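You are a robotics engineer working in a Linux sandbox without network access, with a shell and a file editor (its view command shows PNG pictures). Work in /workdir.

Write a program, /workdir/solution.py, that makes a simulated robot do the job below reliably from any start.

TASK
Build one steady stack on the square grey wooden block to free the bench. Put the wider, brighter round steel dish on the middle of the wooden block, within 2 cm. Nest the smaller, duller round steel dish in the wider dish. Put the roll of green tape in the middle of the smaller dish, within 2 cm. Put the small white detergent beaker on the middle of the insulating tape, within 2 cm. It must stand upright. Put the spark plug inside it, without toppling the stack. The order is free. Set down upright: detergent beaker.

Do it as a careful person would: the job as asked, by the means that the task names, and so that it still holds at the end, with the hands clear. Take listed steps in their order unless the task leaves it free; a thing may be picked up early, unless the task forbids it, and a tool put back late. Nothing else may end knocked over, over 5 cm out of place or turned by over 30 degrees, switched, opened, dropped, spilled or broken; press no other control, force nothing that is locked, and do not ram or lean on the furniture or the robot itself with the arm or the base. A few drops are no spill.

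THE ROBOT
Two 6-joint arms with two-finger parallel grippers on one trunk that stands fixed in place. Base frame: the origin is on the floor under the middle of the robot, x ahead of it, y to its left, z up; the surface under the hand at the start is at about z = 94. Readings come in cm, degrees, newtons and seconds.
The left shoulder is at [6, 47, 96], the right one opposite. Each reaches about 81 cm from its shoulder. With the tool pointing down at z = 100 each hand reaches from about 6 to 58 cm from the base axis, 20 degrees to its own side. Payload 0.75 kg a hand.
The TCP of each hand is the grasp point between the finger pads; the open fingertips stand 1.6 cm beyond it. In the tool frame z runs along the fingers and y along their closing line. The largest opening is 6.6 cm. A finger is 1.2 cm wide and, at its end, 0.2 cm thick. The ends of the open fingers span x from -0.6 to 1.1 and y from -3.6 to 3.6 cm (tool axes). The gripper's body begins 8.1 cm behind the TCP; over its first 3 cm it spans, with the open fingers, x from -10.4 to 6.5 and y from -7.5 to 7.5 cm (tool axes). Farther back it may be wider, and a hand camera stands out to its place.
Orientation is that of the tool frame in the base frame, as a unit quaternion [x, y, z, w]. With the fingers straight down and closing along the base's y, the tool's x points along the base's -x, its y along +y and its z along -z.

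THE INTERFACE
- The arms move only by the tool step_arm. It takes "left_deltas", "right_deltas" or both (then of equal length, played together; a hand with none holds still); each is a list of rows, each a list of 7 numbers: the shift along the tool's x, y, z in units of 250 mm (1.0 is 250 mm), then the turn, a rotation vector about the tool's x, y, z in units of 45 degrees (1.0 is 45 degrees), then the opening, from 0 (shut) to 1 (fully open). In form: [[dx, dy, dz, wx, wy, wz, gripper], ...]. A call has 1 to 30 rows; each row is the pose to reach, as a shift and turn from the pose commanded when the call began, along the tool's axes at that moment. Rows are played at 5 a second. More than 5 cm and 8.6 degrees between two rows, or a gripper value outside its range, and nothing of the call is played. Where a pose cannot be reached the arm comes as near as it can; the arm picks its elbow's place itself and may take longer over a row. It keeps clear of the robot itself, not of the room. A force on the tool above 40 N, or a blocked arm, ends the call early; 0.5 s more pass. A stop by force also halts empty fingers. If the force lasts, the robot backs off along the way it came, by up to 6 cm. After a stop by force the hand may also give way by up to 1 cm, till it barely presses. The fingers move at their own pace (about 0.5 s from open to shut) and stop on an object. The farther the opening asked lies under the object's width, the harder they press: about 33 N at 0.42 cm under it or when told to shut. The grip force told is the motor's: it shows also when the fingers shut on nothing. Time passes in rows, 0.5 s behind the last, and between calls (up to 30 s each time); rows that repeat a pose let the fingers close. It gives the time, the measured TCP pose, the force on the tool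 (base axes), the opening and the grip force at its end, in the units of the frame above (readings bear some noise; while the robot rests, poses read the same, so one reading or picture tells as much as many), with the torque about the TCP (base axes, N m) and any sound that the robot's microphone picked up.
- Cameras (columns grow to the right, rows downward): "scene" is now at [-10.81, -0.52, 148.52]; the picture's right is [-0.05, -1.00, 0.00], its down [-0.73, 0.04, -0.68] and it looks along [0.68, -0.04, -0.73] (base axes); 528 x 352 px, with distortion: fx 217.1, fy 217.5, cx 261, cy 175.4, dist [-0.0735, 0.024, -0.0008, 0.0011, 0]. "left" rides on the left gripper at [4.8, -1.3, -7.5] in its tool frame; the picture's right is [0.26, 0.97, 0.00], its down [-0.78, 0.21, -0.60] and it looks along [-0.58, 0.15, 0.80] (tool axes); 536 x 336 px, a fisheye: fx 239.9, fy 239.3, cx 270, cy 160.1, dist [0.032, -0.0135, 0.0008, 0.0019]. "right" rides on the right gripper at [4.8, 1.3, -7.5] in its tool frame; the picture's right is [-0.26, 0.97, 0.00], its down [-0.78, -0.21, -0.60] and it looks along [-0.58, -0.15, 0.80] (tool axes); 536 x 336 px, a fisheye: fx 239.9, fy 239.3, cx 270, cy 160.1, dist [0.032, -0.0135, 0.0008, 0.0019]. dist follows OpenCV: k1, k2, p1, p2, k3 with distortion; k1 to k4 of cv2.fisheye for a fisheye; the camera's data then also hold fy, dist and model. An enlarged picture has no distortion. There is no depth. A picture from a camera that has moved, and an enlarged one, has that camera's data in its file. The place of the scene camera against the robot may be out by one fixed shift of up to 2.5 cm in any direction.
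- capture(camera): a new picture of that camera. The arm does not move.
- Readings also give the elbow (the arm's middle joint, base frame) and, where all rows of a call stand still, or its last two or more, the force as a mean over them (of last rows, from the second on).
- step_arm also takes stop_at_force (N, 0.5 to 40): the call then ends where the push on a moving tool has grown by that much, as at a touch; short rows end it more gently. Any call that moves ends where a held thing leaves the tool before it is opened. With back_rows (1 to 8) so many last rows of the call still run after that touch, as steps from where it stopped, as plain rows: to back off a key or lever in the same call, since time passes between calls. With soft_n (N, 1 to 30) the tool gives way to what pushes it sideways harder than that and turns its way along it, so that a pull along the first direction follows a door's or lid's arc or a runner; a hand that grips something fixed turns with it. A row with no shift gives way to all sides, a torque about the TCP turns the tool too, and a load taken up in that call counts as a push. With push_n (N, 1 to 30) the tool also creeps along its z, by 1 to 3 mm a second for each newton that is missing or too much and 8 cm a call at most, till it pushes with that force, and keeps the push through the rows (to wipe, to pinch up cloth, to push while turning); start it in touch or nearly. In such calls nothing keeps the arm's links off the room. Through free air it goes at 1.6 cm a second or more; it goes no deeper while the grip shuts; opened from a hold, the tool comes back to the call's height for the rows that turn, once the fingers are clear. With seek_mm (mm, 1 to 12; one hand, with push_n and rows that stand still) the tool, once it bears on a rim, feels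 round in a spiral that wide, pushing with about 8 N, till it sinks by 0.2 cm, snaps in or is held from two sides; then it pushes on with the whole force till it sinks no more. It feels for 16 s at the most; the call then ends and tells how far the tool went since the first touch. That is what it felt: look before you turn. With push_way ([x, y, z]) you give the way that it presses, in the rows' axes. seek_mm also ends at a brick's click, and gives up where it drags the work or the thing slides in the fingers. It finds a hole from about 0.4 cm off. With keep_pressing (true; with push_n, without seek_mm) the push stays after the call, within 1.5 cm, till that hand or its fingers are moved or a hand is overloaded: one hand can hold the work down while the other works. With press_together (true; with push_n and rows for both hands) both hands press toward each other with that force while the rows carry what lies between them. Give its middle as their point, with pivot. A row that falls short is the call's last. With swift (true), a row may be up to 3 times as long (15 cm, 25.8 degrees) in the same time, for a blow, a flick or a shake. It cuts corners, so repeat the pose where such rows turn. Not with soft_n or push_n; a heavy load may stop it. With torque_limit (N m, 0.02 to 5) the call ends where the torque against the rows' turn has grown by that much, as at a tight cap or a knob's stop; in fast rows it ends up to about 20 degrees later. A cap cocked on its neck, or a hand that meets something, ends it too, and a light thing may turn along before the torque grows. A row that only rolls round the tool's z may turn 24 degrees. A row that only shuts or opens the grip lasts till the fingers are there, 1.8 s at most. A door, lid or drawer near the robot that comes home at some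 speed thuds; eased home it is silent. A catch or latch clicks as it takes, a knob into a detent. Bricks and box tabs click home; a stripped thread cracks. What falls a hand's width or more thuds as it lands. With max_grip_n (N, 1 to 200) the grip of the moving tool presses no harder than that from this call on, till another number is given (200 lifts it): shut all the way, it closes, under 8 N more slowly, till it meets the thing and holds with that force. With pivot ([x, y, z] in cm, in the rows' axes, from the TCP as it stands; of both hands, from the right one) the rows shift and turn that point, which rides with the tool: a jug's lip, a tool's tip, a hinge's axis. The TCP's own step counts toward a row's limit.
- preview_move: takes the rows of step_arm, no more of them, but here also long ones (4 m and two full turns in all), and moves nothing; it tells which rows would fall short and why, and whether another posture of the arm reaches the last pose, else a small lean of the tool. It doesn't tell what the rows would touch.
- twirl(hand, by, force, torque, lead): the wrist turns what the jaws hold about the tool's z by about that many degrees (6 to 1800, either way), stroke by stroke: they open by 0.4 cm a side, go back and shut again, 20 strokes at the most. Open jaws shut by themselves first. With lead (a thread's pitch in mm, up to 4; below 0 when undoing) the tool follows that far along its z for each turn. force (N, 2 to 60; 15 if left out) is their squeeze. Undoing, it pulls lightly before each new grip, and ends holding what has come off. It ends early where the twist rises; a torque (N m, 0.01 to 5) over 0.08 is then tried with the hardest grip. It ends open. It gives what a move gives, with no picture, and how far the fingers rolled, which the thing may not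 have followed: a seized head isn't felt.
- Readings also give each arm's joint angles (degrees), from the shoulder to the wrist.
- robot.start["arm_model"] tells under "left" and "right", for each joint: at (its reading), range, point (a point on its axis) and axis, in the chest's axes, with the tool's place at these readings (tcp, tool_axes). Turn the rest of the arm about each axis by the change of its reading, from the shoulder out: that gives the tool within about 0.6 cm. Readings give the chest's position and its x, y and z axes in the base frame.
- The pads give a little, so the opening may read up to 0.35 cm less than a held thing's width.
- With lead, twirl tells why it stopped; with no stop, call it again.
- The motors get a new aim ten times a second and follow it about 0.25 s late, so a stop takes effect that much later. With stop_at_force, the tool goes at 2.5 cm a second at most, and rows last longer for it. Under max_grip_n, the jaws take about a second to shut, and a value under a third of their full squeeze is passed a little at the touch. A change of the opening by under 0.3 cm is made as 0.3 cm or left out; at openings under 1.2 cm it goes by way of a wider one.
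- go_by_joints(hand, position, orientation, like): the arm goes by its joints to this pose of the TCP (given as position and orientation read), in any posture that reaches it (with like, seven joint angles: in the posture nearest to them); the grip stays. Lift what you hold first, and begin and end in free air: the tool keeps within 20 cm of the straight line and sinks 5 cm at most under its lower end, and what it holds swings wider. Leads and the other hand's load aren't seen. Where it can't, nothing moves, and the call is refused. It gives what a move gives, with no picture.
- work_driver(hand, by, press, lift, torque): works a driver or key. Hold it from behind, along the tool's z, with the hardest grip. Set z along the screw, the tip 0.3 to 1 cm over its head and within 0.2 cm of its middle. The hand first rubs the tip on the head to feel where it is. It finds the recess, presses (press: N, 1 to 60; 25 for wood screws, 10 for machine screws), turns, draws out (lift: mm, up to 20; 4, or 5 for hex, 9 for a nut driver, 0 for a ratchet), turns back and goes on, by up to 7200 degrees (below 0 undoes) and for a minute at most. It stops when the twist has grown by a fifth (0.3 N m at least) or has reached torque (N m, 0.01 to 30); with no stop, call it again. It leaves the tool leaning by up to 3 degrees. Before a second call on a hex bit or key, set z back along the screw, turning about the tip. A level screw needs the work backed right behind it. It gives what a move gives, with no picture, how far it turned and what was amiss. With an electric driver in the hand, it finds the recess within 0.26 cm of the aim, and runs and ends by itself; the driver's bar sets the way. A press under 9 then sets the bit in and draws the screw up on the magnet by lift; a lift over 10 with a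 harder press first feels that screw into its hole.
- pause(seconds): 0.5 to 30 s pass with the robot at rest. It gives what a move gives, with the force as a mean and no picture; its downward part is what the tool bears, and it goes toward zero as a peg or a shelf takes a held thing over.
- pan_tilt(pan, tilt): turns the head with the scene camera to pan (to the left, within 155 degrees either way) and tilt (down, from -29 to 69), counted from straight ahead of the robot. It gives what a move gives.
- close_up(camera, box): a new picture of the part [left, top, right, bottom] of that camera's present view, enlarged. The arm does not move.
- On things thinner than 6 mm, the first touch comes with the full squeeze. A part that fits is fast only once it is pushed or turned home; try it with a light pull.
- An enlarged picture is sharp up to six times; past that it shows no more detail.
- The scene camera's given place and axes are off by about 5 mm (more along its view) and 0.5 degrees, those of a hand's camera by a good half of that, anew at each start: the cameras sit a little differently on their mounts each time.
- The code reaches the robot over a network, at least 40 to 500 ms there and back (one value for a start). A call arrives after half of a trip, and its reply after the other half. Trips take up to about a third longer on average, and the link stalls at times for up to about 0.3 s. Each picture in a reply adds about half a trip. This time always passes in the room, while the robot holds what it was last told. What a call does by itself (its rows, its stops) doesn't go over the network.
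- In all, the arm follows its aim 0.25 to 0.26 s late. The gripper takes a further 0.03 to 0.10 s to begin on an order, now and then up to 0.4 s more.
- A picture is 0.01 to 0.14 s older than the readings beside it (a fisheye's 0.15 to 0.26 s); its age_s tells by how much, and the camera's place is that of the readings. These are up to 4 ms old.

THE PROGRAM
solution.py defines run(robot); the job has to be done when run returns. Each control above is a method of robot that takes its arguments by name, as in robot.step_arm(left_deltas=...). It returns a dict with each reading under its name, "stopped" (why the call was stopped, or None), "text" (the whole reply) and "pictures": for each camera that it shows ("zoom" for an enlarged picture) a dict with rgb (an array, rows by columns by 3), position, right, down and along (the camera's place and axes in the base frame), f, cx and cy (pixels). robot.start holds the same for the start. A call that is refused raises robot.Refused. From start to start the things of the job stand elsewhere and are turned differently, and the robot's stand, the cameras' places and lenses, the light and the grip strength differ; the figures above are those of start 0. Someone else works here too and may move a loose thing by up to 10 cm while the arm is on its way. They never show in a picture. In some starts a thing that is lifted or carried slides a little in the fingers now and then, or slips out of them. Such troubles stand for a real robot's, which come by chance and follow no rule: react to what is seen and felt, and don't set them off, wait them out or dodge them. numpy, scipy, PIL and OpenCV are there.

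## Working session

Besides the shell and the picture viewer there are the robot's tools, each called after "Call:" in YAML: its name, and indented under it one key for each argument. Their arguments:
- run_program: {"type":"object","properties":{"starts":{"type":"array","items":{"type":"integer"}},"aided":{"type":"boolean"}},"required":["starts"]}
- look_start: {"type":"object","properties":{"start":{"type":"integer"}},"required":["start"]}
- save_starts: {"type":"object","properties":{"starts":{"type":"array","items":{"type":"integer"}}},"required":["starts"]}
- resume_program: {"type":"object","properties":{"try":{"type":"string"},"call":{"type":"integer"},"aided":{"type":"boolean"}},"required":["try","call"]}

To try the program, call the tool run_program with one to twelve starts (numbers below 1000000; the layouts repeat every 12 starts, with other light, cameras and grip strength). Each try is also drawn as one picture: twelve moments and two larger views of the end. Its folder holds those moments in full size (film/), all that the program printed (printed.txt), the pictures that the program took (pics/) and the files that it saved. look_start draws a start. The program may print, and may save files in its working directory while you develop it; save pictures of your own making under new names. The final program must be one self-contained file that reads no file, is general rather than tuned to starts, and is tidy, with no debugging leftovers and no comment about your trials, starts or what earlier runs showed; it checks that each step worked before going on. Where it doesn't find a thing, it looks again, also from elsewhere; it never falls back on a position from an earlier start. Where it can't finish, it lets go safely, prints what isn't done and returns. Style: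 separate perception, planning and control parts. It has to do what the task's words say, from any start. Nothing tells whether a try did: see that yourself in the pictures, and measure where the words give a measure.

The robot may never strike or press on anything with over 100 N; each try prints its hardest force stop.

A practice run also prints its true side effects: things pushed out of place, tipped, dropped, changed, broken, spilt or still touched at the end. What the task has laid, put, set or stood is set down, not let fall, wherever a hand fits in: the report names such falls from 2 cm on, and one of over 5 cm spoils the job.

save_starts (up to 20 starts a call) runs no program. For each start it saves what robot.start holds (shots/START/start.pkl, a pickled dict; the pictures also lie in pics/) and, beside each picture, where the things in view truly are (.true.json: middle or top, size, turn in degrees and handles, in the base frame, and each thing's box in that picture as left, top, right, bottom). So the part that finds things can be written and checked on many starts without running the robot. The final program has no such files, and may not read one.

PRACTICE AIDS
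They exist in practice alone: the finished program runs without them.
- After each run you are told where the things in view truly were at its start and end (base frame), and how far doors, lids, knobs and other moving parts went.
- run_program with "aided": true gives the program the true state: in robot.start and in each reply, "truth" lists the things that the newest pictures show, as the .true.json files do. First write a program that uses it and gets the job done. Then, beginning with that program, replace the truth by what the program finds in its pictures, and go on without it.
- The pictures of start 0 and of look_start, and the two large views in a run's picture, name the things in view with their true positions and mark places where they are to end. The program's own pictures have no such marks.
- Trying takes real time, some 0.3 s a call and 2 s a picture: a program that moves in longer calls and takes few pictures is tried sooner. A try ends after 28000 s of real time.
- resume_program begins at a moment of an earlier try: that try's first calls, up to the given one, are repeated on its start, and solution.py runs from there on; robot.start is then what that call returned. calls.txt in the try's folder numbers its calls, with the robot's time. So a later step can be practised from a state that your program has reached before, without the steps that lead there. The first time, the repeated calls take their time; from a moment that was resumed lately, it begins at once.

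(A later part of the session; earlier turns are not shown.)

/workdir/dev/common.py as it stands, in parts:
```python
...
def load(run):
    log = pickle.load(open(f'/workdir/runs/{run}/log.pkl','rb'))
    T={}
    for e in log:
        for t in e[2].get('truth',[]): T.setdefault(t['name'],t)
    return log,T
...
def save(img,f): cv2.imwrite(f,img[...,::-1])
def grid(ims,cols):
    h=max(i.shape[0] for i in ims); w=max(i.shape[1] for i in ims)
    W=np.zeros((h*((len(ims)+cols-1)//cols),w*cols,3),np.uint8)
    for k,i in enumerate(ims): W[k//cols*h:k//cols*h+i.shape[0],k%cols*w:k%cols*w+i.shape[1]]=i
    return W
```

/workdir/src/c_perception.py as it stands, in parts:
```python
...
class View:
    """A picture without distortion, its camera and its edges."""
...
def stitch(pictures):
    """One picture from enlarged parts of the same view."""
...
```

```bash
cd /workdir; ls; ls src dev runs; cat src/a_geometry.py src/b_models.py
```

```text
dev
pics
runs
shots
solution.py
src
start0
dev:
base.py
common.py
d1.py
kin.py
mont.py
t1.py
t2.py
t3.py
t4.py
t5.py
t6.py
t7.py
t8.py
vis.py

runs:
002_start7
003_start9
004_start4
004_start9
005_start9
006_start0
006_start1
006_start10
006_start11
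006_start19
006_start2
006_start3
006_start4
006_start5
006_start6
006_start7
006_start8

src:
a_geometry.py
b_models.py
c_perception.py
"""Stack two dishes, a roll of tape, a beaker and a spark plug on a wooden block.

Lengths are in cm, angles in degrees, poses are 4x4 matrices in the base frame.

Models       shapes of the things and of the gripper
Perception   finds and tracks the things by fitting their outlines to pictures
Planning     chooses a hand, a grasp and clear, reachable ways
Control      moves the arms and works the cameras
Task         pick, place, check and recover
"""
from dataclasses import dataclass, field, replace
from itertools import product

import cv2
import numpy as np
from scipy.ndimage import maximum_filter
from scipy.spatial.transform import Rotation

# ============================================================================
# Geometry
# ============================================================================

X, Y, Z = np.eye(3)


def norm(v):
    return np.linalg.norm(v, axis=-1)


def unit(v):
    return v / (norm(v)[..., None] + 1e-12)


def angle_between(a, b):
    return np.degrees(np.arccos(np.clip((unit(a) * unit(b)).sum(-1), -1, 1)))


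def bearing(v):
    return np.degrees(np.arctan2(v[..., 1], v[..., 0]))


def shift(offset):
    offset = np.asarray(offset, float)
    pose = np.zeros(offset.shape[:-1] + (4, 4)) + np.eye(4)
    pose[..., :3, 3] = offset
    return pose


def spin(vector, pivot=(0.0, 0.0, 0.0)):
    """The turn by a rotation vector about a point."""
    vector = np.asarray(vector, float)
    pose = shift(np.zeros_like(vector))
    matrices = Rotation.from_rotvec(vector.reshape(-1, 3), degrees=True).as_matrix()
    pose[..., :3, :3] = matrices.reshape(vector.shape + (3,))
    return shift(pivot) @ pose @ shift(np.negative(pivot))


def turn(axis, degrees, pivot=(0.0, 0.0, 0.0)):
    return spin(np.asarray(degrees, float)[..., None] * axis, pivot)


def twist(six, pivot):
    """The motion given by a shift and a rotation vector about a point."""
    return shift(six[..., :3]) @ spin(six[..., 3:], pivot)


def rotation_vector(pose):
    return Rotation.from_matrix(pose[..., :3, :3]).as_rotvec(degrees=True)


def inverse(pose):
    return np.linalg.inv(pose)


def origin(pose):
    return pose[..., :3, 3]


def z_axis(pose):
    return pose[..., :3, 2]


def rotate(pose, vectors):
    return vectors @ np.swapaxes(pose[..., :3, :3], -1, -2)


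def transform(pose, points):
    """Points (n, 3) under one pose, or under each of a stack of poses."""
    return rotate(pose, points) + origin(pose)[..., None, :]


def straight_line(start, end, count):
    share = np.linspace(0, 1, count)[:, None]
    motion = np.r_[origin(end) - origin(start), rotation_vector(end @ inverse(start))]
    return twist(share * motion, origin(start)) @ start


def box_points(low, high, step):
    """Points on the faces of a box."""
    axes = [np.linspace(a, b, int(np.ceil((b - a) / step)) + 1) for a, b in zip(low, high)]
    points = np.array(list(product(*axes)))
    return points[(np.isclose(points, low) | np.isclose(points, high)).any(1)]


# ============================================================================
# Models
# ============================================================================

BENCH_Z = 94.0


class Block:
    """A square block with softened edges; the origin is in the middle of its foot."""

    def __init__(self, side, height):
        self.half = np.array([side, side, height]) / 2
        self.radius = side / np.sqrt(2)
        self.height = self.seat = height
        self.skin = box_points(-self.half, self.half, 2.0) + Z * height / 2

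    def distance(self, points):
        excess = np.abs(points - Z * self.half[2]) - self.half
        return norm(np.maximum(excess, 0)) + np.minimum(excess.max(-1), 0)

    def outline(self, eye):
        """Points and tangents of the silhouette seen from the eye."""
        half = self.half[0] - 0.06
        along = np.linspace(-half + 0.6, half - 0.6, 22)[:, None]
        heights = np.linspace(0.5, self.height - 0.5, 7)[:, None]
        sides = [X, Y, -X, -Y]
        facing = [eye @ side > half for side in sides]
        points, tangents = [], []
        for k, side in enumerate(sides):
            across = sides[k - 1]
            level = 0.04 if facing[k] else self.height - 0.06
            points.append(half * side + along * across + level * Z)
            tangents.append(np.tile(across, (len(along), 1)))
            if facing[k] != facing[k - 1]:
                points.append(half * (side + across) + heights * Z)
                tangents.append(np.tile(Z, (len(heights), 1)))
        return np.vstack(points), np.vstack(tangents)


class Lathe:
    """A solid of revolution about z, given by its cross-section as (radius, height) corners.

    rings are its sharp circular edges, flanks the straight stretches of its silhouette,
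    and seat is the height at which it carries another thing.
    """

    CELL, MARGIN = 0.025, 1.0

    def __init__(self, section, rings, flanks, seat=0.0, spacing=0.45):
        section = np.array(section, float)
        self.rings, self.flanks, self.seat, self.spacing = rings, flanks, seat, spacing
        self.radius, self.height = section.max(0)
        self.corner = np.array([0.0, section[:, 1].min() - self.MARGIN])
        size = ((section.max(0) + self.MARGIN - self.corner) / self.CELL).astype(int)
        solid = np.zeros(size[::-1], np.uint8)
        cv2.fillPoly(solid, [np.round((section - self.corner) / self.CELL).astype(np.int32)], 1)
        self.table = self.CELL * (cv2.distanceTransform(1 - solid, cv2.DIST_L2, 5)
                                  - cv2.distanceTransform(solid, cv2.DIST_L2, 5))
        self.skin = np.vstack([self._circle(r, h, 16)[0] for r, h in section if r > 0])

    @staticmethod
    def _circle(radius, height, count):
        angles = np.arange(count) * 2 * np.pi / count
        outward = np.stack([np.cos(angles), np.sin(angles), 0 * angles], 1)
        return radius * outward + height * Z, np.cross(Z, outward)

    def distance(self, points):
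        cell = (np.stack([np.hypot(points[..., 0], points[..., 1]), points[..., 2]], -1)
                - self.corner) / self.CELL
        inside = np.clip(cell, 0, np.array(self.table.shape[::-1]) - 1)
        index = (inside + 0.5).astype(int)
        return self.table[index[..., 1], index[..., 0]] + norm(cell - inside) * self.CELL

    def outline(self, eye):
        """Points and tangents of the edges and of the silhouette seen from the eye."""
        parts = [self._circle(r, h, max(8, round(2 * np.pi * r / self.spacing)))
                 for r, h in self.rings]
        for (r0, h0), (r1, h1) in self.flanks:
            radius_at_eye = r0 + (r1 - r0) * (eye[2] - h0) / (h1 - h0)
            if abs(radius_at_eye) >= norm(eye[:2]):
                continue
            count = max(2, round(1.5 * abs(h1 - h0) / self.spacing))
            share = (np.arange(count)[:, None] + 0.5) / count
            for sign in (-1, 1):
                angle = np.arctan2(eye[1], eye[0]) + sign * np.arccos(radius_at_eye / norm(eye[:2]))
                outward = np.array([np.cos(angle), np.sin(angle), 0.0])
                start, end = r0 * outward + h0 * Z, r1 * outward + h1 * Z
                parts.append((start + share * (end - start), np.tile(unit(end - start), (count, 1))))
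        return np.vstack([p for p, _ in parts]), np.vstack([t for _, t in parts])


BLOCK_SHAPE = Block(13.0, 5.0)
WIDE_DISH_SHAPE = Lathe(
    section=[(0, 0), (4.5, 0), (4.5, 0.9), (6.55, 0.9), (7.3, 3.9), (7.4, 4.2), (7.1, 4.2),
             (6.36, 1.2), (0, 1.2)],
    rings=[(7.36, 4.22), (6.36, 1.2)], flanks=[], seat=1.2)
SMALL_DISH_SHAPE = Lathe(
    section=[(0, 0), (5.75, 0), (6.33, 3.5), (6.1, 3.5), (5.62, 0.38), (0, 0.38)],
    rings=[(6.3, 3.5), (5.64, 0.38), (5.78, 0.1)], flanks=[], seat=0.38)
TAPE_SHAPE = Lathe(
    section=[(1.7, 0), (3.1, 0), (3.1, 1.9), (1.7, 1.9)],
    rings=[(3.1, 1.9), (2.01, 1.9), (1.7, 1.9), (3.1, 0.0)], flanks=[], seat=1.9, spacing=0.35)
BEAKER_SHAPE = Lathe(
    section=[(0, 0), (2.25, 0), (2.5, 0.4), (2.87, 7.5), (2.65, 7.5), (2.28, 0.4), (0, 0.4)],
    rings=[(2.87, 7.5), (2.65, 7.5), (2.38, 0.15)], flanks=[((2.5, 0.5), (2.87, 7.4))],
    seat=0.4, spacing=0.35)
PLUG_SHAPE = Lathe(
    section=[(0, -3.6), (0.64, -3.4), (0.64, -2.1), (0.92, -2.1), (0.92, -1.1), (1.12, -1.1),
             (1.12, 0.05), (0.6, 0.05), (0.6, 2.5), (0.28, 2.8), (0.28, 3.65), (0, 3.65)],
    rings=[(0.62, -3.38), (0.92, -2.1), (1.1, 0.05), (0.27, 3.65)],
    flanks=[((0.64, -3.3), (0.64, -2.15)), ((0.92, -2.05), (0.92, -1.15)),
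            ((1.1, -1.05), (1.1, 0.0)), ((0.59, 0.1), (0.59, 2.45)),
            ((0.59, 2.45), (0.36, 2.78)), ((0.28, 2.85), (0.28, 3.6))],
    spacing=0.25)


@dataclass(eq=False)
class Thing:
    """One thing of the job.

    rests lists the ways it can lie on a level surface, each as (pose, period of its turn).
    tint says how well colours inside and around it fit it, from 0 to 1.
    """
    name: str
    shape: object
    rests: list
    tint: object = None
    pose: np.ndarray = None

    def distance(self, points):
        local = (points - origin(self.pose)) @ self.pose[:3, :3]
        return self.shape.distance(local)

    def skin(self):
        return transform(self.pose, self.shape.skin)


def make_things():
    upright = (np.eye(4), 0)
    return [
        Thing("wooden block", BLOCK_SHAPE, [(np.eye(4), 90)]),
        Thing("wide dish", WIDE_DISH_SHAPE, [upright]),
        Thing("small dish", SMALL_DISH_SHAPE, [upright]),
        Thing("tape", TAPE_SHAPE, [upright]),
        Thing("beaker", BEAKER_SHAPE, [upright]),
        Thing("spark plug", PLUG_SHAPE, [(shift(1.15 * Z) @ turn(Y, 90), 360)]),
    ]
```

```bash
cd /workdir; cat src/c_perception.py; cat dev/kin.py
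```

```text
# ============================================================================
# Perception
# ============================================================================

class View:
    """A picture without distortion, its camera and its edges."""

    def __init__(self, picture):
        left, _, right = np.linalg.svd(np.stack([picture[k] for k in ("right", "down", "along")], 1))
        self.pose = shift(picture["position"])
        self.pose[:3, :3] = left @ right
        self.focal = float(picture["f"])
        self.centre = np.array([picture["cx"], picture["cy"]], float)
        self.colour = cv2.GaussianBlur(picture["rgb"].astype(np.float32), (0, 0), 0.7)
        self.tone = np.sqrt(self.colour)
        self.clear = cv2.erode(picture.get("valid", np.ones(self.colour.shape[:2], np.uint8)),
                               np.ones((7, 7), np.uint8), borderValue=0)
        self._fields = {}

    @property
    def eye(self):
        return origin(self.pose)

    def project(self, points):
        local = (points - self.eye) @ self.pose[:3, :3]
        return self.centre + self.focal * local[..., :2] / np.maximum(local[..., 2:], 1e-2)

    def pixels_per_cm(self, point):
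        return self.focal / max((point - self.eye) @ z_axis(self.pose), 5.0)

    def normals(self, points, tangents):
        """Where outline points fall in the picture, and the way across the outline there."""
        pixels = self.project(points)
        along = unit(self.project(points + 0.02 * tangents) - pixels)
        return pixels, np.stack([along[..., 1], -along[..., 0]], -1)

    @staticmethod
    def sample(image, pixels):
        flat = np.clip(pixels.reshape(-1, 2), -9, 9999).astype(np.float32)
        grid = np.resize(flat, (len(flat) // 1024 + 1, 1024, 2))
        values = cv2.remap(image, grid, None, cv2.INTER_LINEAR, borderValue=0)
        return values.reshape((-1,) + image.shape[2:])[:len(flat)].reshape(
            pixels.shape[:-1] + image.shape[2:])

    def hide(self, points):
        """Leave out the part of the picture that the hull of these points covers."""
        ahead = points[(points - self.eye) @ z_axis(self.pose) > 0.5]
        if len(ahead) > 2:
            hull = cv2.convexHull(np.clip(self.project(ahead), -2e4, 2e4).astype(np.int32))
            cv2.fillConvexPoly(self.clear, hull, 0)
            self._fields.clear()

    def field(self, blur):
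        """Edge strength (0 to 1) and direction, as a vector at twice the edge's angle."""
        if 0 not in self._fields:
            dx, dy = (cv2.Sobel(self.tone, -1, *order) / 8 for order in ((1, 0), (0, 1)))
            doubled = np.dstack([(dx * dx - dy * dy).sum(2), 2 * (dx * dy).sum(2)])
            self._fields[0] = doubled * (self.clear / (norm(doubled) + 0.08))[..., None]
        if blur not in self._fields:
            self._fields[blur] = cv2.GaussianBlur(self._fields[0], (0, 0), blur)
        return self._fields[blur]

    def response(self, pixels, normals, blur):
        """How much of an edge with the given normal there is at each pixel."""
        value, (x, y) = self.sample(self.field(blur), pixels), np.moveaxis(normals, -1, 0)
        return value[..., 0] * (x * x - y * y) + value[..., 1] * 2 * x * y


def stitch(pictures):
    """One picture from enlarged parts of the same view."""
    focal = max(p["f"] for p in pictures)
    corners = np.array([(np.array(corner) - (p["cx"], p["cy"])) * focal / p["f"]
                        for p in pictures for corner in ((0, 0), p["rgb"].shape[1::-1])])
    centre = -corners.min(0)
    width, height = np.ptp(corners, axis=0).astype(int)
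    total, weight = np.zeros((height, width, 3), np.float32), np.zeros((height, width), np.float32)
    for picture in pictures:
        scale = focal / picture["f"]
        warp = np.c_[scale * np.eye(2), centre - scale * np.array([picture["cx"], picture["cy"]])]
        ramps = [np.minimum(np.arange(n), np.arange(n)[::-1]) for n in picture["rgb"].shape[:2]]
        share = cv2.warpAffine(np.outer(*ramps).astype(np.float32), warp, (width, height))
        part = cv2.warpAffine(picture["rgb"].astype(np.float32), warp, (width, height),
                              flags=cv2.INTER_CUBIC, borderMode=cv2.BORDER_REPLICATE)
        overlap = (share > 0) & (weight > 0)
        if overlap.any():
            part *= (np.median(total[overlap] / weight[overlap, None])
                     / max(np.median(part[overlap]), 1.0))
        total += part * share[..., None]
        weight += share
    rgb = np.clip(total / np.maximum(weight, 1e-6)[..., None], 0, 255)
    return dict(pictures[0], rgb=rgb, valid=(weight > 0).astype(np.uint8),
                f=focal, cx=centre[0], cy=centre[1])


def unhidden(points, eye, thing, others):
    """Which points of a thing neither it nor the other things hide from the eye."""
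    steps = np.arange(0.2, 18.0, 0.15)
    rays = points[:, None] + steps[:, None] * unit(eye - points)[:, None]
    before_eye = steps < norm(eye - points)[:, None]
    seen = ~((thing.distance(rays) < -0.04) & before_eye).any(1)
    for other in others:
        if other is not thing and other.pose is not None and (
                norm(origin(other.pose) - origin(thing.pose)) < 30):
            margin = np.minimum(0.15, steps / 4 - 0.15)
            seen &= ~((other.distance(rays) < margin) & before_eye).any(1)
    return seen


def seen_outline(eye, thing, others=()):
    """Points and tangents of a thing's outline that can be seen from the eye."""
    points, tangents = thing.shape.outline(transform(inverse(thing.pose), eye[None])[0])
    points, tangents = transform(thing.pose, points), rotate(thing.pose, tangents)
    seen = unhidden(points, eye, thing, others)
    return points[seen], tangents[seen]


def pictured_outline(view, thing, others=()):
    points, tangents = seen_outline(view.eye, thing, others)
    shown = view.sample(view.clear, view.project(points)) > 0
    return points[shown], tangents[shown]


def nearest_edges(view, points, tangents, reach):
    """For each outline point the likeliest edge within reach (pixels): place, normal, weight."""
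    pixels, normals = view.normals(points, tangents)
    offsets = np.arange(-reach - 1, reach + 1.01, 0.5)
    line = pixels[:, None] + offsets[:, None] * normals[:, None]
    sideways = normals[:, None, ::-1] * (1, -1)
    tones = sum(view.sample(view.tone, line + k * sideways) for k in (-1.5, 0, 1.5)) / 3
    slope, offsets, line = norm(tones[:, 2:] - tones[:, :-2]), offsets[1:-1], line[:, 1:-1]
    quality = np.maximum(view.response(line, normals[:, None], 0), 0)
    quality[:, 1:-1] *= (slope[:, 1:-1] >= slope[:, 2:]) & (slope[:, 1:-1] > slope[:, :-2])
    quality[:, [0, -1]] = 0
    merit = quality * slope ** 0.25 * np.exp(-0.5 * (offsets / (0.7 * reach)) ** 2)
    rows, best = np.arange(len(points)), np.clip(merit.argmax(1), 1, len(offsets) - 2)
    before, peak, after = (slope[rows, best + k] for k in (-1, 0, 1))
    fine = np.clip(0.5 * (before - after) / np.minimum(before - 2 * peak + after, -1e-6), -1, 1)
    return pixels + (offsets[best] + 0.5 * fine)[:, None] * normals, normals, quality[rows, best]


def support(view, thing, others=()):
    """How much of the thing's outline lies on edges (0 to 1), and how much of it is in view."""
    points, tangents = pictured_outline(view, thing, others)
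    if len(points) < 8:
        return 0.0, 0.0
    pixels, normals = view.normals(points, tangents)
    slack = max(1.0, 0.06 * view.pixels_per_cm(origin(thing.pose)))
    found, _, quality = nearest_edges(view, points, tangents, round(slack) + 1)
    hit = quality * np.clip(2 - norm(found - pixels) / slack, 0, 1)
    return hit.mean(), len(points) / len(seen_outline(view.eye, thing)[0])


def search(view, points, tangents, pivot, spread):
    """The rigid motion, drawn from a given spread, that best lays an outline on edges."""
    if len(points) < 8:
        return np.eye(4)
    keep = np.linspace(0, len(points) - 1, min(len(points), 110)).astype(int)
    points, tangents, spread = points[keep], tangents[keep], np.asarray(spread, float)
    random = np.random.default_rng(0)
    draws = np.vstack([np.zeros(6), random.normal(size=(2400, 6))])
    travel = norm(view.project(transform(twist(draws[:60] * spread, pivot), points))
                  - view.project(points))
    step, blur = 1.0, np.clip(np.median(travel) / 4, 2, 10)
    for _ in range(5):
        motions = twist(draws * spread, pivot)
        pixels, normals = view.normals(transform(motions, points), rotate(motions, tangents))
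        merit = np.maximum(view.response(pixels, normals, round(blur)), 0).mean(1)
        merit *= np.exp(-0.02 * (draws ** 2).sum(1))
        best = draws[np.argsort(-merit)[:30]]
        step, blur = 0.45 * step, max(1.0, 0.6 * blur)
        draws = np.vstack([best, np.repeat(best, 20, 0) + step * random.normal(size=(600, 6))])
    return twist(best[0] * spread, pivot)


@dataclass
class Prior:
    """Where something is believed to be, and by how much that may be off about a pivot."""
    pose: np.ndarray
    spread: np.ndarray
    pivot: np.ndarray = None

    def __post_init__(self):
        self.spread = np.asarray(self.spread, float)
        self.pivot = origin(self.pose) if self.pivot is None else self.pivot

    def departure(self, pose):
        motion = pose @ inverse(self.pose)
        return np.r_[transform(motion, self.pivot[None])[0] - self.pivot, rotation_vector(motion)]


def adjust(view, priors, others=(), camera=None, reaches=(5, 3, 2, 2)):
    """Fit the poses of things ({thing: Prior}), and the camera's if it has a prior, to the edges."""
    bodies = list(priors.items()) + [(view, camera or Prior(view.pose, np.full(6, 1e-4)))]
    stiffness = np.concatenate([prior.spread for _, prior in bodies]) ** -2.0
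    for reach in reaches:
        matches = []
        for thing in priors:
            points, tangents = pictured_outline(view, thing, others)
            matches.append((transform(inverse(thing.pose), points),
                            *nearest_edges(view, points, tangents, reach)))
        for _ in range(3):
            departures = [prior.departure(body.pose) for body, prior in bodies]
            pivots = [prior.pivot + d[:3] for (_, prior), d in zip(bodies, departures)]
            normal, gradient = np.diag(stiffness), stiffness * np.concatenate(departures)
            for k, (thing, (local, found, normals, quality)) in enumerate(zip(priors, matches)):
                points = transform(thing.pose, local)
                pixels = view.project(points)
                error = ((pixels - found) * normals).sum(1)
                pull = np.stack([((view.project(points + 1e-3 * axis) - pixels) * normals).sum(1)
                                 for axis in (X, Y, Z)], 1) * 1e3
                jacobian = np.zeros((len(points), len(stiffness)))
                for block, sign in ((k, 1), (len(priors), -1)):
                    moment = np.radians(np.cross(points - pivots[block], pull))
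                    jacobian[:, 6 * block:6 * block + 6] = sign * np.c_[pull, moment]
                noise = 1.0 + 0.08 * view.pixels_per_cm(origin(thing.pose))
                weight = quality / (1 + (error / (0.35 * reach)) ** 2) / noise ** 2
                normal += jacobian.T @ (jacobian * weight[:, None])
                gradient += jacobian.T @ (weight * error)
            steps = -np.linalg.solve(normal, gradient).reshape(-1, 6)
            for (body, _), step, pivot in zip(bodies, steps, pivots):
                body.pose = twist(step, pivot) @ body.pose


def settle(view, thing, spread, others=()):
    """Move a thing's pose, within a spread, on to its outline in the picture."""
    prior = Prior(thing.pose, spread)
    thing.pose = search(view, *seen_outline(view.eye, thing, others), prior.pivot, spread) @ thing.pose
    adjust(view, {thing: prior}, others)


def candidates(view, thing, level, allowed, count):
    """The poses on a level surface at which the edges look most like the thing."""
    foot = np.r_[view.eye[:2], level]
    cell = 0.4 if thing.shape.radius < 2 else 0.7
    ranges = np.arange(cell, 100, cell)
    ways = np.arange(-180, 180, np.degrees(cell / max(1.4 * (view.eye[2] - level), 25)))
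    places = shift(foot) @ turn(Z, ways)[None] @ shift(ranges[:, None] * X)[:, None]
    usable = allowed(origin(places)) & (view.sample(view.clear, view.project(origin(places))) > 0)
    blur = max(1, round(0.45 * cell * view.focal / (1.5 * (view.eye[2] - level))))
    found = []
    for rest, period in thing.rests:
        attitudes = turn(Z, np.arange(0, max(period, 1), 7.5 if period < 180 else 12)) @ rest
        scores = np.zeros((len(attitudes),) + usable.shape)
        for band in np.array_split(np.arange(len(ranges)), 10):
            rows, columns = np.nonzero(usable[band])
            if not len(rows):
                continue
            poses = places[band[rows], columns]
            eye = np.array([-ranges[band].mean(), 0, view.eye[2] - level])
            for k, attitude in enumerate(attitudes):
                points, tangents = seen_outline(eye, replace(thing, pose=attitude))
                keep = np.linspace(0, len(points) - 1, 48).astype(int)
                pixels, normals = view.normals(transform(poses, points[keep]),
                                               rotate(poses, tangents[keep]))
                scores[k, band[rows], columns] = view.response(pixels, normals, blur).mean(1)
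        best = scores.max(0)
        for row, column in np.argwhere((best == maximum_filter(best, 5)) & (best > 0)):
            pose = places[row, column] @ attitudes[scores[:, row, column].argmax()]
            found.append((best[row, column], pose))
    found.sort(key=lambda item: -item[0])
    return found[:count]


import numpy as np
from scipy.spatial.transform import Rotation as Rot
UP = np.array([0., 0., 1.])
def unit(v):
    v = np.asarray(v, float)
    return v / (np.linalg.norm(v, axis=-1, keepdims=True) + 1e-12)
def turn(axis, degrees):
    return Rot.from_rotvec(np.asarray(axis, float) * np.asarray(degrees, float)[..., None], degrees=True).as_matrix()
def wrap(a): return (a + 180.) % 360. - 180.
class Kin:
    """canonical angles: azimuth, upper arm from vertical, elbow bend, forearm roll, wrist pitch, tool roll"""
    def __init__(s, start, hand):
        m = start['arm_model'][hand]
        pt = np.array(m['point']) + np.array(start['chest position']); tcp = np.array(m['tcp']) + start['chest position']
        s.shoulder = pt[1]
        s.upper = np.linalg.norm(pt[3]-pt[1]); s.fore = np.linalg.norm(pt[5]-pt[3]); s.tool = np.linalg.norm(tcp-pt[5])
        s.sign = np.array([1,1,1,1,1,1.]) if m['axis'][0][2] > 0 else np.array([-1,1,1,-1,1,-1.])
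        idx=[0,1,3,4,5,6]
        s.at = np.array(m['at'])[idx]
        s.zero = s.ik(tcp, np.array(m['tool_axes']).T)[0] - s.sign*s.at
        s.range = np.sort(np.array(m['range'])[idx]*s.sign[:,None]+s.zero[:,None], axis=1)
    def from_read(s, q): return np.array(q)[[0,1,3,4,5,6]]*s.sign+s.zero
    def fk(s, q):
        q = np.asarray(q, float)
        A = turn([0,0,1], q[...,0]) @ turn([0,1,0], q[...,1]); B = A @ turn([0,1,0], q[...,2])
        R = B @ turn([0,0,1], q[...,3]) @ turn([0,1,0], q[...,4]) @ turn([0,0,1], q[...,5])
        return s.shoulder + s.upper*A[...,2] + s.fore*B[...,2] + s.tool*R[...,2], R
    def ik(s, p, R):
        w = p - s.tool*R[...,2] - s.shoulder
        d = np.linalg.norm(w, axis=-1)
        az = np.degrees(np.arctan2(w[...,1], w[...,0]))
        bend = np.arccos(np.clip((d*d - s.upper**2 - s.fore**2)/(2*s.upper*s.fore), -1, 1))
        lift = np.degrees(np.arccos(w[...,2]/d) - np.arctan2(s.fore*np.sin(bend), s.upper+s.fore*np.cos(bend)))
        bend = np.degrees(bend)
        L = np.swapaxes(turn([0,0,1], az) @ turn([0,1,0], lift+bend), -1, -2) @ R
        return np.stack([az, lift, bend, np.degrees(np.arctan2(L[...,1,2], L[...,0,2])), np.degrees(np.arccos(np.clip(L[...,2,2],-1,1))),
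                         np.degrees(np.arctan2(L[...,2,1], -L[...,2,0]))], -1), s.upper+s.fore-d
```

```bash
cd /workdir; cat dev/common.py dev/d1.py dev/base.py
```

```text
import glob, pickle, time, sys
import numpy as np, cv2
for f in sorted(glob.glob('/workdir/src/*.py')): exec(compile(open(f).read(), f, 'exec'))
np.set_printoptions(precision=2, suppress=True, linewidth=180)
NAMES=['wood offcut','steel parts dish','oil dish','insulating tape','beaker of detergent','spark plug']
def load(run):
    log = pickle.load(open(f'/workdir/runs/{run}/log.pkl','rb'))
    T={}
    for e in log:
        for t in e[2].get('truth',[]): T.setdefault(t['name'],t)
    return log,T
def true_pose(t,i):
    c=np.array(t['centre'])
    if i==5: return shift(c)@turn(Z,t['yaw'])@turn(Y,90)
    return shift([c[0],c[1],t['foot_top_z'][0]])@turn(Z,t['yaw'])
def overlay(view, things, k=1, img=None, col=(255,0,0)):
    if img is None:
        img=(view.colour*(.6+.4*view.clear[...,None])).astype(np.uint8); img=cv2.resize(img,None,fx=k,fy=k,interpolation=cv2.INTER_CUBIC)
    for t in things:
        if t.pose is None: continue
        for u,v in (view.project(pictured_outline(view,t,things)[0])+.5)*k-.5:
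            cv2.circle(img,(int(round(u*16)),int(round(v*16))),12,col,-1,cv2.LINE_AA,4)
    return img
def save(img,f): cv2.imwrite(f,img[...,::-1])
def grid(ims,cols):
    h=max(i.shape[0] for i in ims); w=max(i.shape[1] for i in ims)
    W=np.zeros((h*((len(ims)+cols-1)//cols),w*cols,3),np.uint8)
    for k,i in enumerate(ims): W[k//cols*h:k//cols*h+i.shape[0],k%cols*w:k%cols*w+i.shape[1]]=i
    return W
from common import *
def allowed(p): return (np.hypot(p[...,0]-6,np.abs(p[...,1])-47)<72)&(p[...,0]>8)
for s in map(int,sys.argv[1:]):
    log,T=load(f'006_start{s}')
    v=View(stitch([e[2]['pictures']['zoom'] for e in log if e[0]=='close_up'][:6]))
    things=make_things(); line=f'{s:2d}'
    for i,t in enumerate(things):
        t0=time.time(); c=candidates(v,t,94,allowed,12 if i==5 else 5); t1=time.time(); res=[]
        for rank,(sc,pose) in enumerate(c):
            u=replace(t,pose=pose); settle(v,u,[.4,.4,.3,.5,.5,5 if i in(0,5) else .01]); su,seen=support(v,u)
            res.append((norm((origin(u.pose)-origin(true_pose(T[NAMES[i]],i)))[:2])<(4.2 if i!=5 else 3.5),su,sc,rank))
        tr=max([r for r in res if r[0]],default=(0,0,0,-1)); fa=max([r for r in res if not r[0]],default=(0,0,0,-1))
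        line+=f' | {t.name[:4]} #{tr[3]} {tr[1]:.2f}/{fa[1]:.2f} {t1-t0:.1f}+{time.time()-t1:.1f}s'
    print(line,flush=True)
import time, pickle
import numpy as np, cv2
from scipy.spatial.transform import Rotation as Rot

def pose(r, hand):
    return np.array(r[hand+'_position'], float), Rot.from_quat(r[hand+'_orientation']).as_matrix()

def project(pic, P):
    P = np.atleast_2d(P) - pic['position']
    x, y, z = P@pic['right'], P@pic['down'], P@pic['along']
    fy = pic.get('fy', pic['f'])
    if pic.get('model') == 'fisheye':
        r = np.hypot(x, y)+1e-9; t = np.arctan2(r, z); k = pic['dist']
        td = t*(1+k[0]*t**2+k[1]*t**4+k[2]*t**6+k[3]*t**8)
        a, b = x/r*td, y/r*td
    else:
        a, b = x/z, y/z
        if pic.get('dist') is not None:
            k1,k2,p1,p2,k3 = pic['dist']; r2 = a*a+b*b; s = 1+k1*r2+k2*r2**2+k3*r2**3
            a, b = a*s+2*p1*a*b+p2*(r2+2*a*a), b*s+p1*(r2+2*b*b)+2*p2*a*b
    return np.stack([pic['cx']+pic['f']*a, pic['cy']+fy*b], 1)

DOWN = np.diag([-1., 1, -1])
def down(yaw): return Rot.from_euler('z', yaw, degrees=True).as_matrix()@DOWN

class Bot:
    def __init__(s, robot):
        s.robot = robot; s.r = robot.start; s.grip = {'left':1., 'right':1.}; s.log=[]
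    def call(s, name, **kw):
        t=time.time(); r = getattr(s.robot, name)(**kw)
        print(name, 'real %.1f'%(time.time()-t), 't', r.get('time_s'), list(r.get('pictures',{})), r.get('stopped'))
        if 'left_position' in r: s.r = r
        s.log.append((name, kw, r))
        return r
    def move(s, hand, p, R, grip=None, step=3.0, turn=7., hold=0, **kw):
        p0, R0 = pose(s.r, hand)
        d = R0.T@(np.array(p)-p0); w = Rot.from_matrix(R0.T@R).as_rotvec(degrees=True)
        n = max(1, int(np.ceil(max(np.linalg.norm(d)/step, np.linalg.norm(w)/turn))))
        n = min(n, 30-hold)
        if grip is not None: s.grip[hand] = grip
        rows = [[*(d*k/n/25), *(w*k/n/45), s.grip[hand]] for k in range(1, n+1)]
        rows += [rows[-1]]*hold
        r = s.call('step_arm', **{hand+'_deltas': [[float(v) for v in x] for x in rows]}, **kw)
        p1, R1 = pose(r, hand)
        print('   err', np.round(p1-p, 2), np.round(Rot.from_matrix(R1@R.T).as_rotvec(degrees=True), 1), 'F', r[hand+'_force'], 'w', r[hand+'_width'], r[hand+'_finger_force'], 'q', r[hand+'_joint angles'])
        return r
    def save(s):
        pickle.dump(s.log, open('log.pkl','wb'))

class Bot2(Bot):
    def __init__(s, robot):
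        super().__init__(robot)
        s.kin = {h: Kin(robot.start, h) for h in ('left','right')}
        s.cmd = {}
        for h in s.kin:
            p, R = pose(s.r, h); s.cmd[h] = (p+[0,0,.22], DOWN.copy())
    def call(s, name, **kw):
        r = getattr(s.robot, name)(**kw)
        if 'left_position' in r: s.r = r
        s.log.append((name, kw, r, dict(s.cmd)))
        return r
    def go(s, hand, p, R, grip=None, step=2.5, turn=7., hold=0, **kw):
        p0, R0 = s.cmd[hand]
        d = R0.T@(np.array(p)-p0); w = Rot.from_matrix(R0.T@R).as_rotvec(degrees=True)
        n = max(1, int(np.ceil(max(np.linalg.norm(d)/step, np.linalg.norm(w)/turn))))
        n = min(n, 30-hold)
        if grip is not None: s.grip[hand] = grip
        rows = [[*(d*k/n/25), *(w*k/n/45), s.grip[hand]] for k in range(1, n+1)]
        rows += [rows[-1]]*hold
        s.cmd[hand] = (np.array(p,float), R)
        r = s.call('step_arm', **{hand+'_deltas': [[float(v) for v in x] for x in rows]}, **kw)
        k = s.kin[hand]; p1, R1 = pose(r, hand)
        print(hand[0], np.round(p,1), 'err', np.round(p1-p, 2), 'dq', np.round(k.from_read(r[hand+'_joint angles'])-k.ik(np.array(p,float),R)[0],1), 'F', r[hand+'_force'], r[hand+'_moment'], 'w', r[hand+'_width'], r[hand+'_finger_force'], r['stopped'] or '', [x for x in r if 'reach' in x] or '')
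        return r
```

```bash
cd /workdir/dev; cat > m1.py <<'E'
from common import *
ims=[]
for s in (0,1,7,10):
    log,T=load(f'006_start{s}')
    v=View(stitch([e[2]['pictures']['zoom'] for e in log if e[0]=='close_up'][:6]))
    print(v.colour.shape, v.focal)
    ims.append(cv2.resize(v.colour.astype(np.uint8),None,fx=.7,fy=.7,interpolation=cv2.INTER_AREA))
save(grid(ims,2),'/tmp/a.png')
ims=[]
for s in (0,1,2,3,4,5,6,7,8,10,11,19):
    log,T=load(f'006_start{s}')
    z=[e[2]['pictures']['zoom'] for e in log if e[0]=='close_up']
    ims.append(cv2.resize(z[11]['rgb'],None,fx=.7,fy=.7,interpolation=cv2.INTER_AREA))
save(grid(ims,4),'/tmp/b.png')
E
python3 m1.py
```

```text
(654, 1492, 3) 579.2
(660, 1504, 3) 690.0
(660, 1504, 3) 685.0
(657, 1498, 3) 620.4
```

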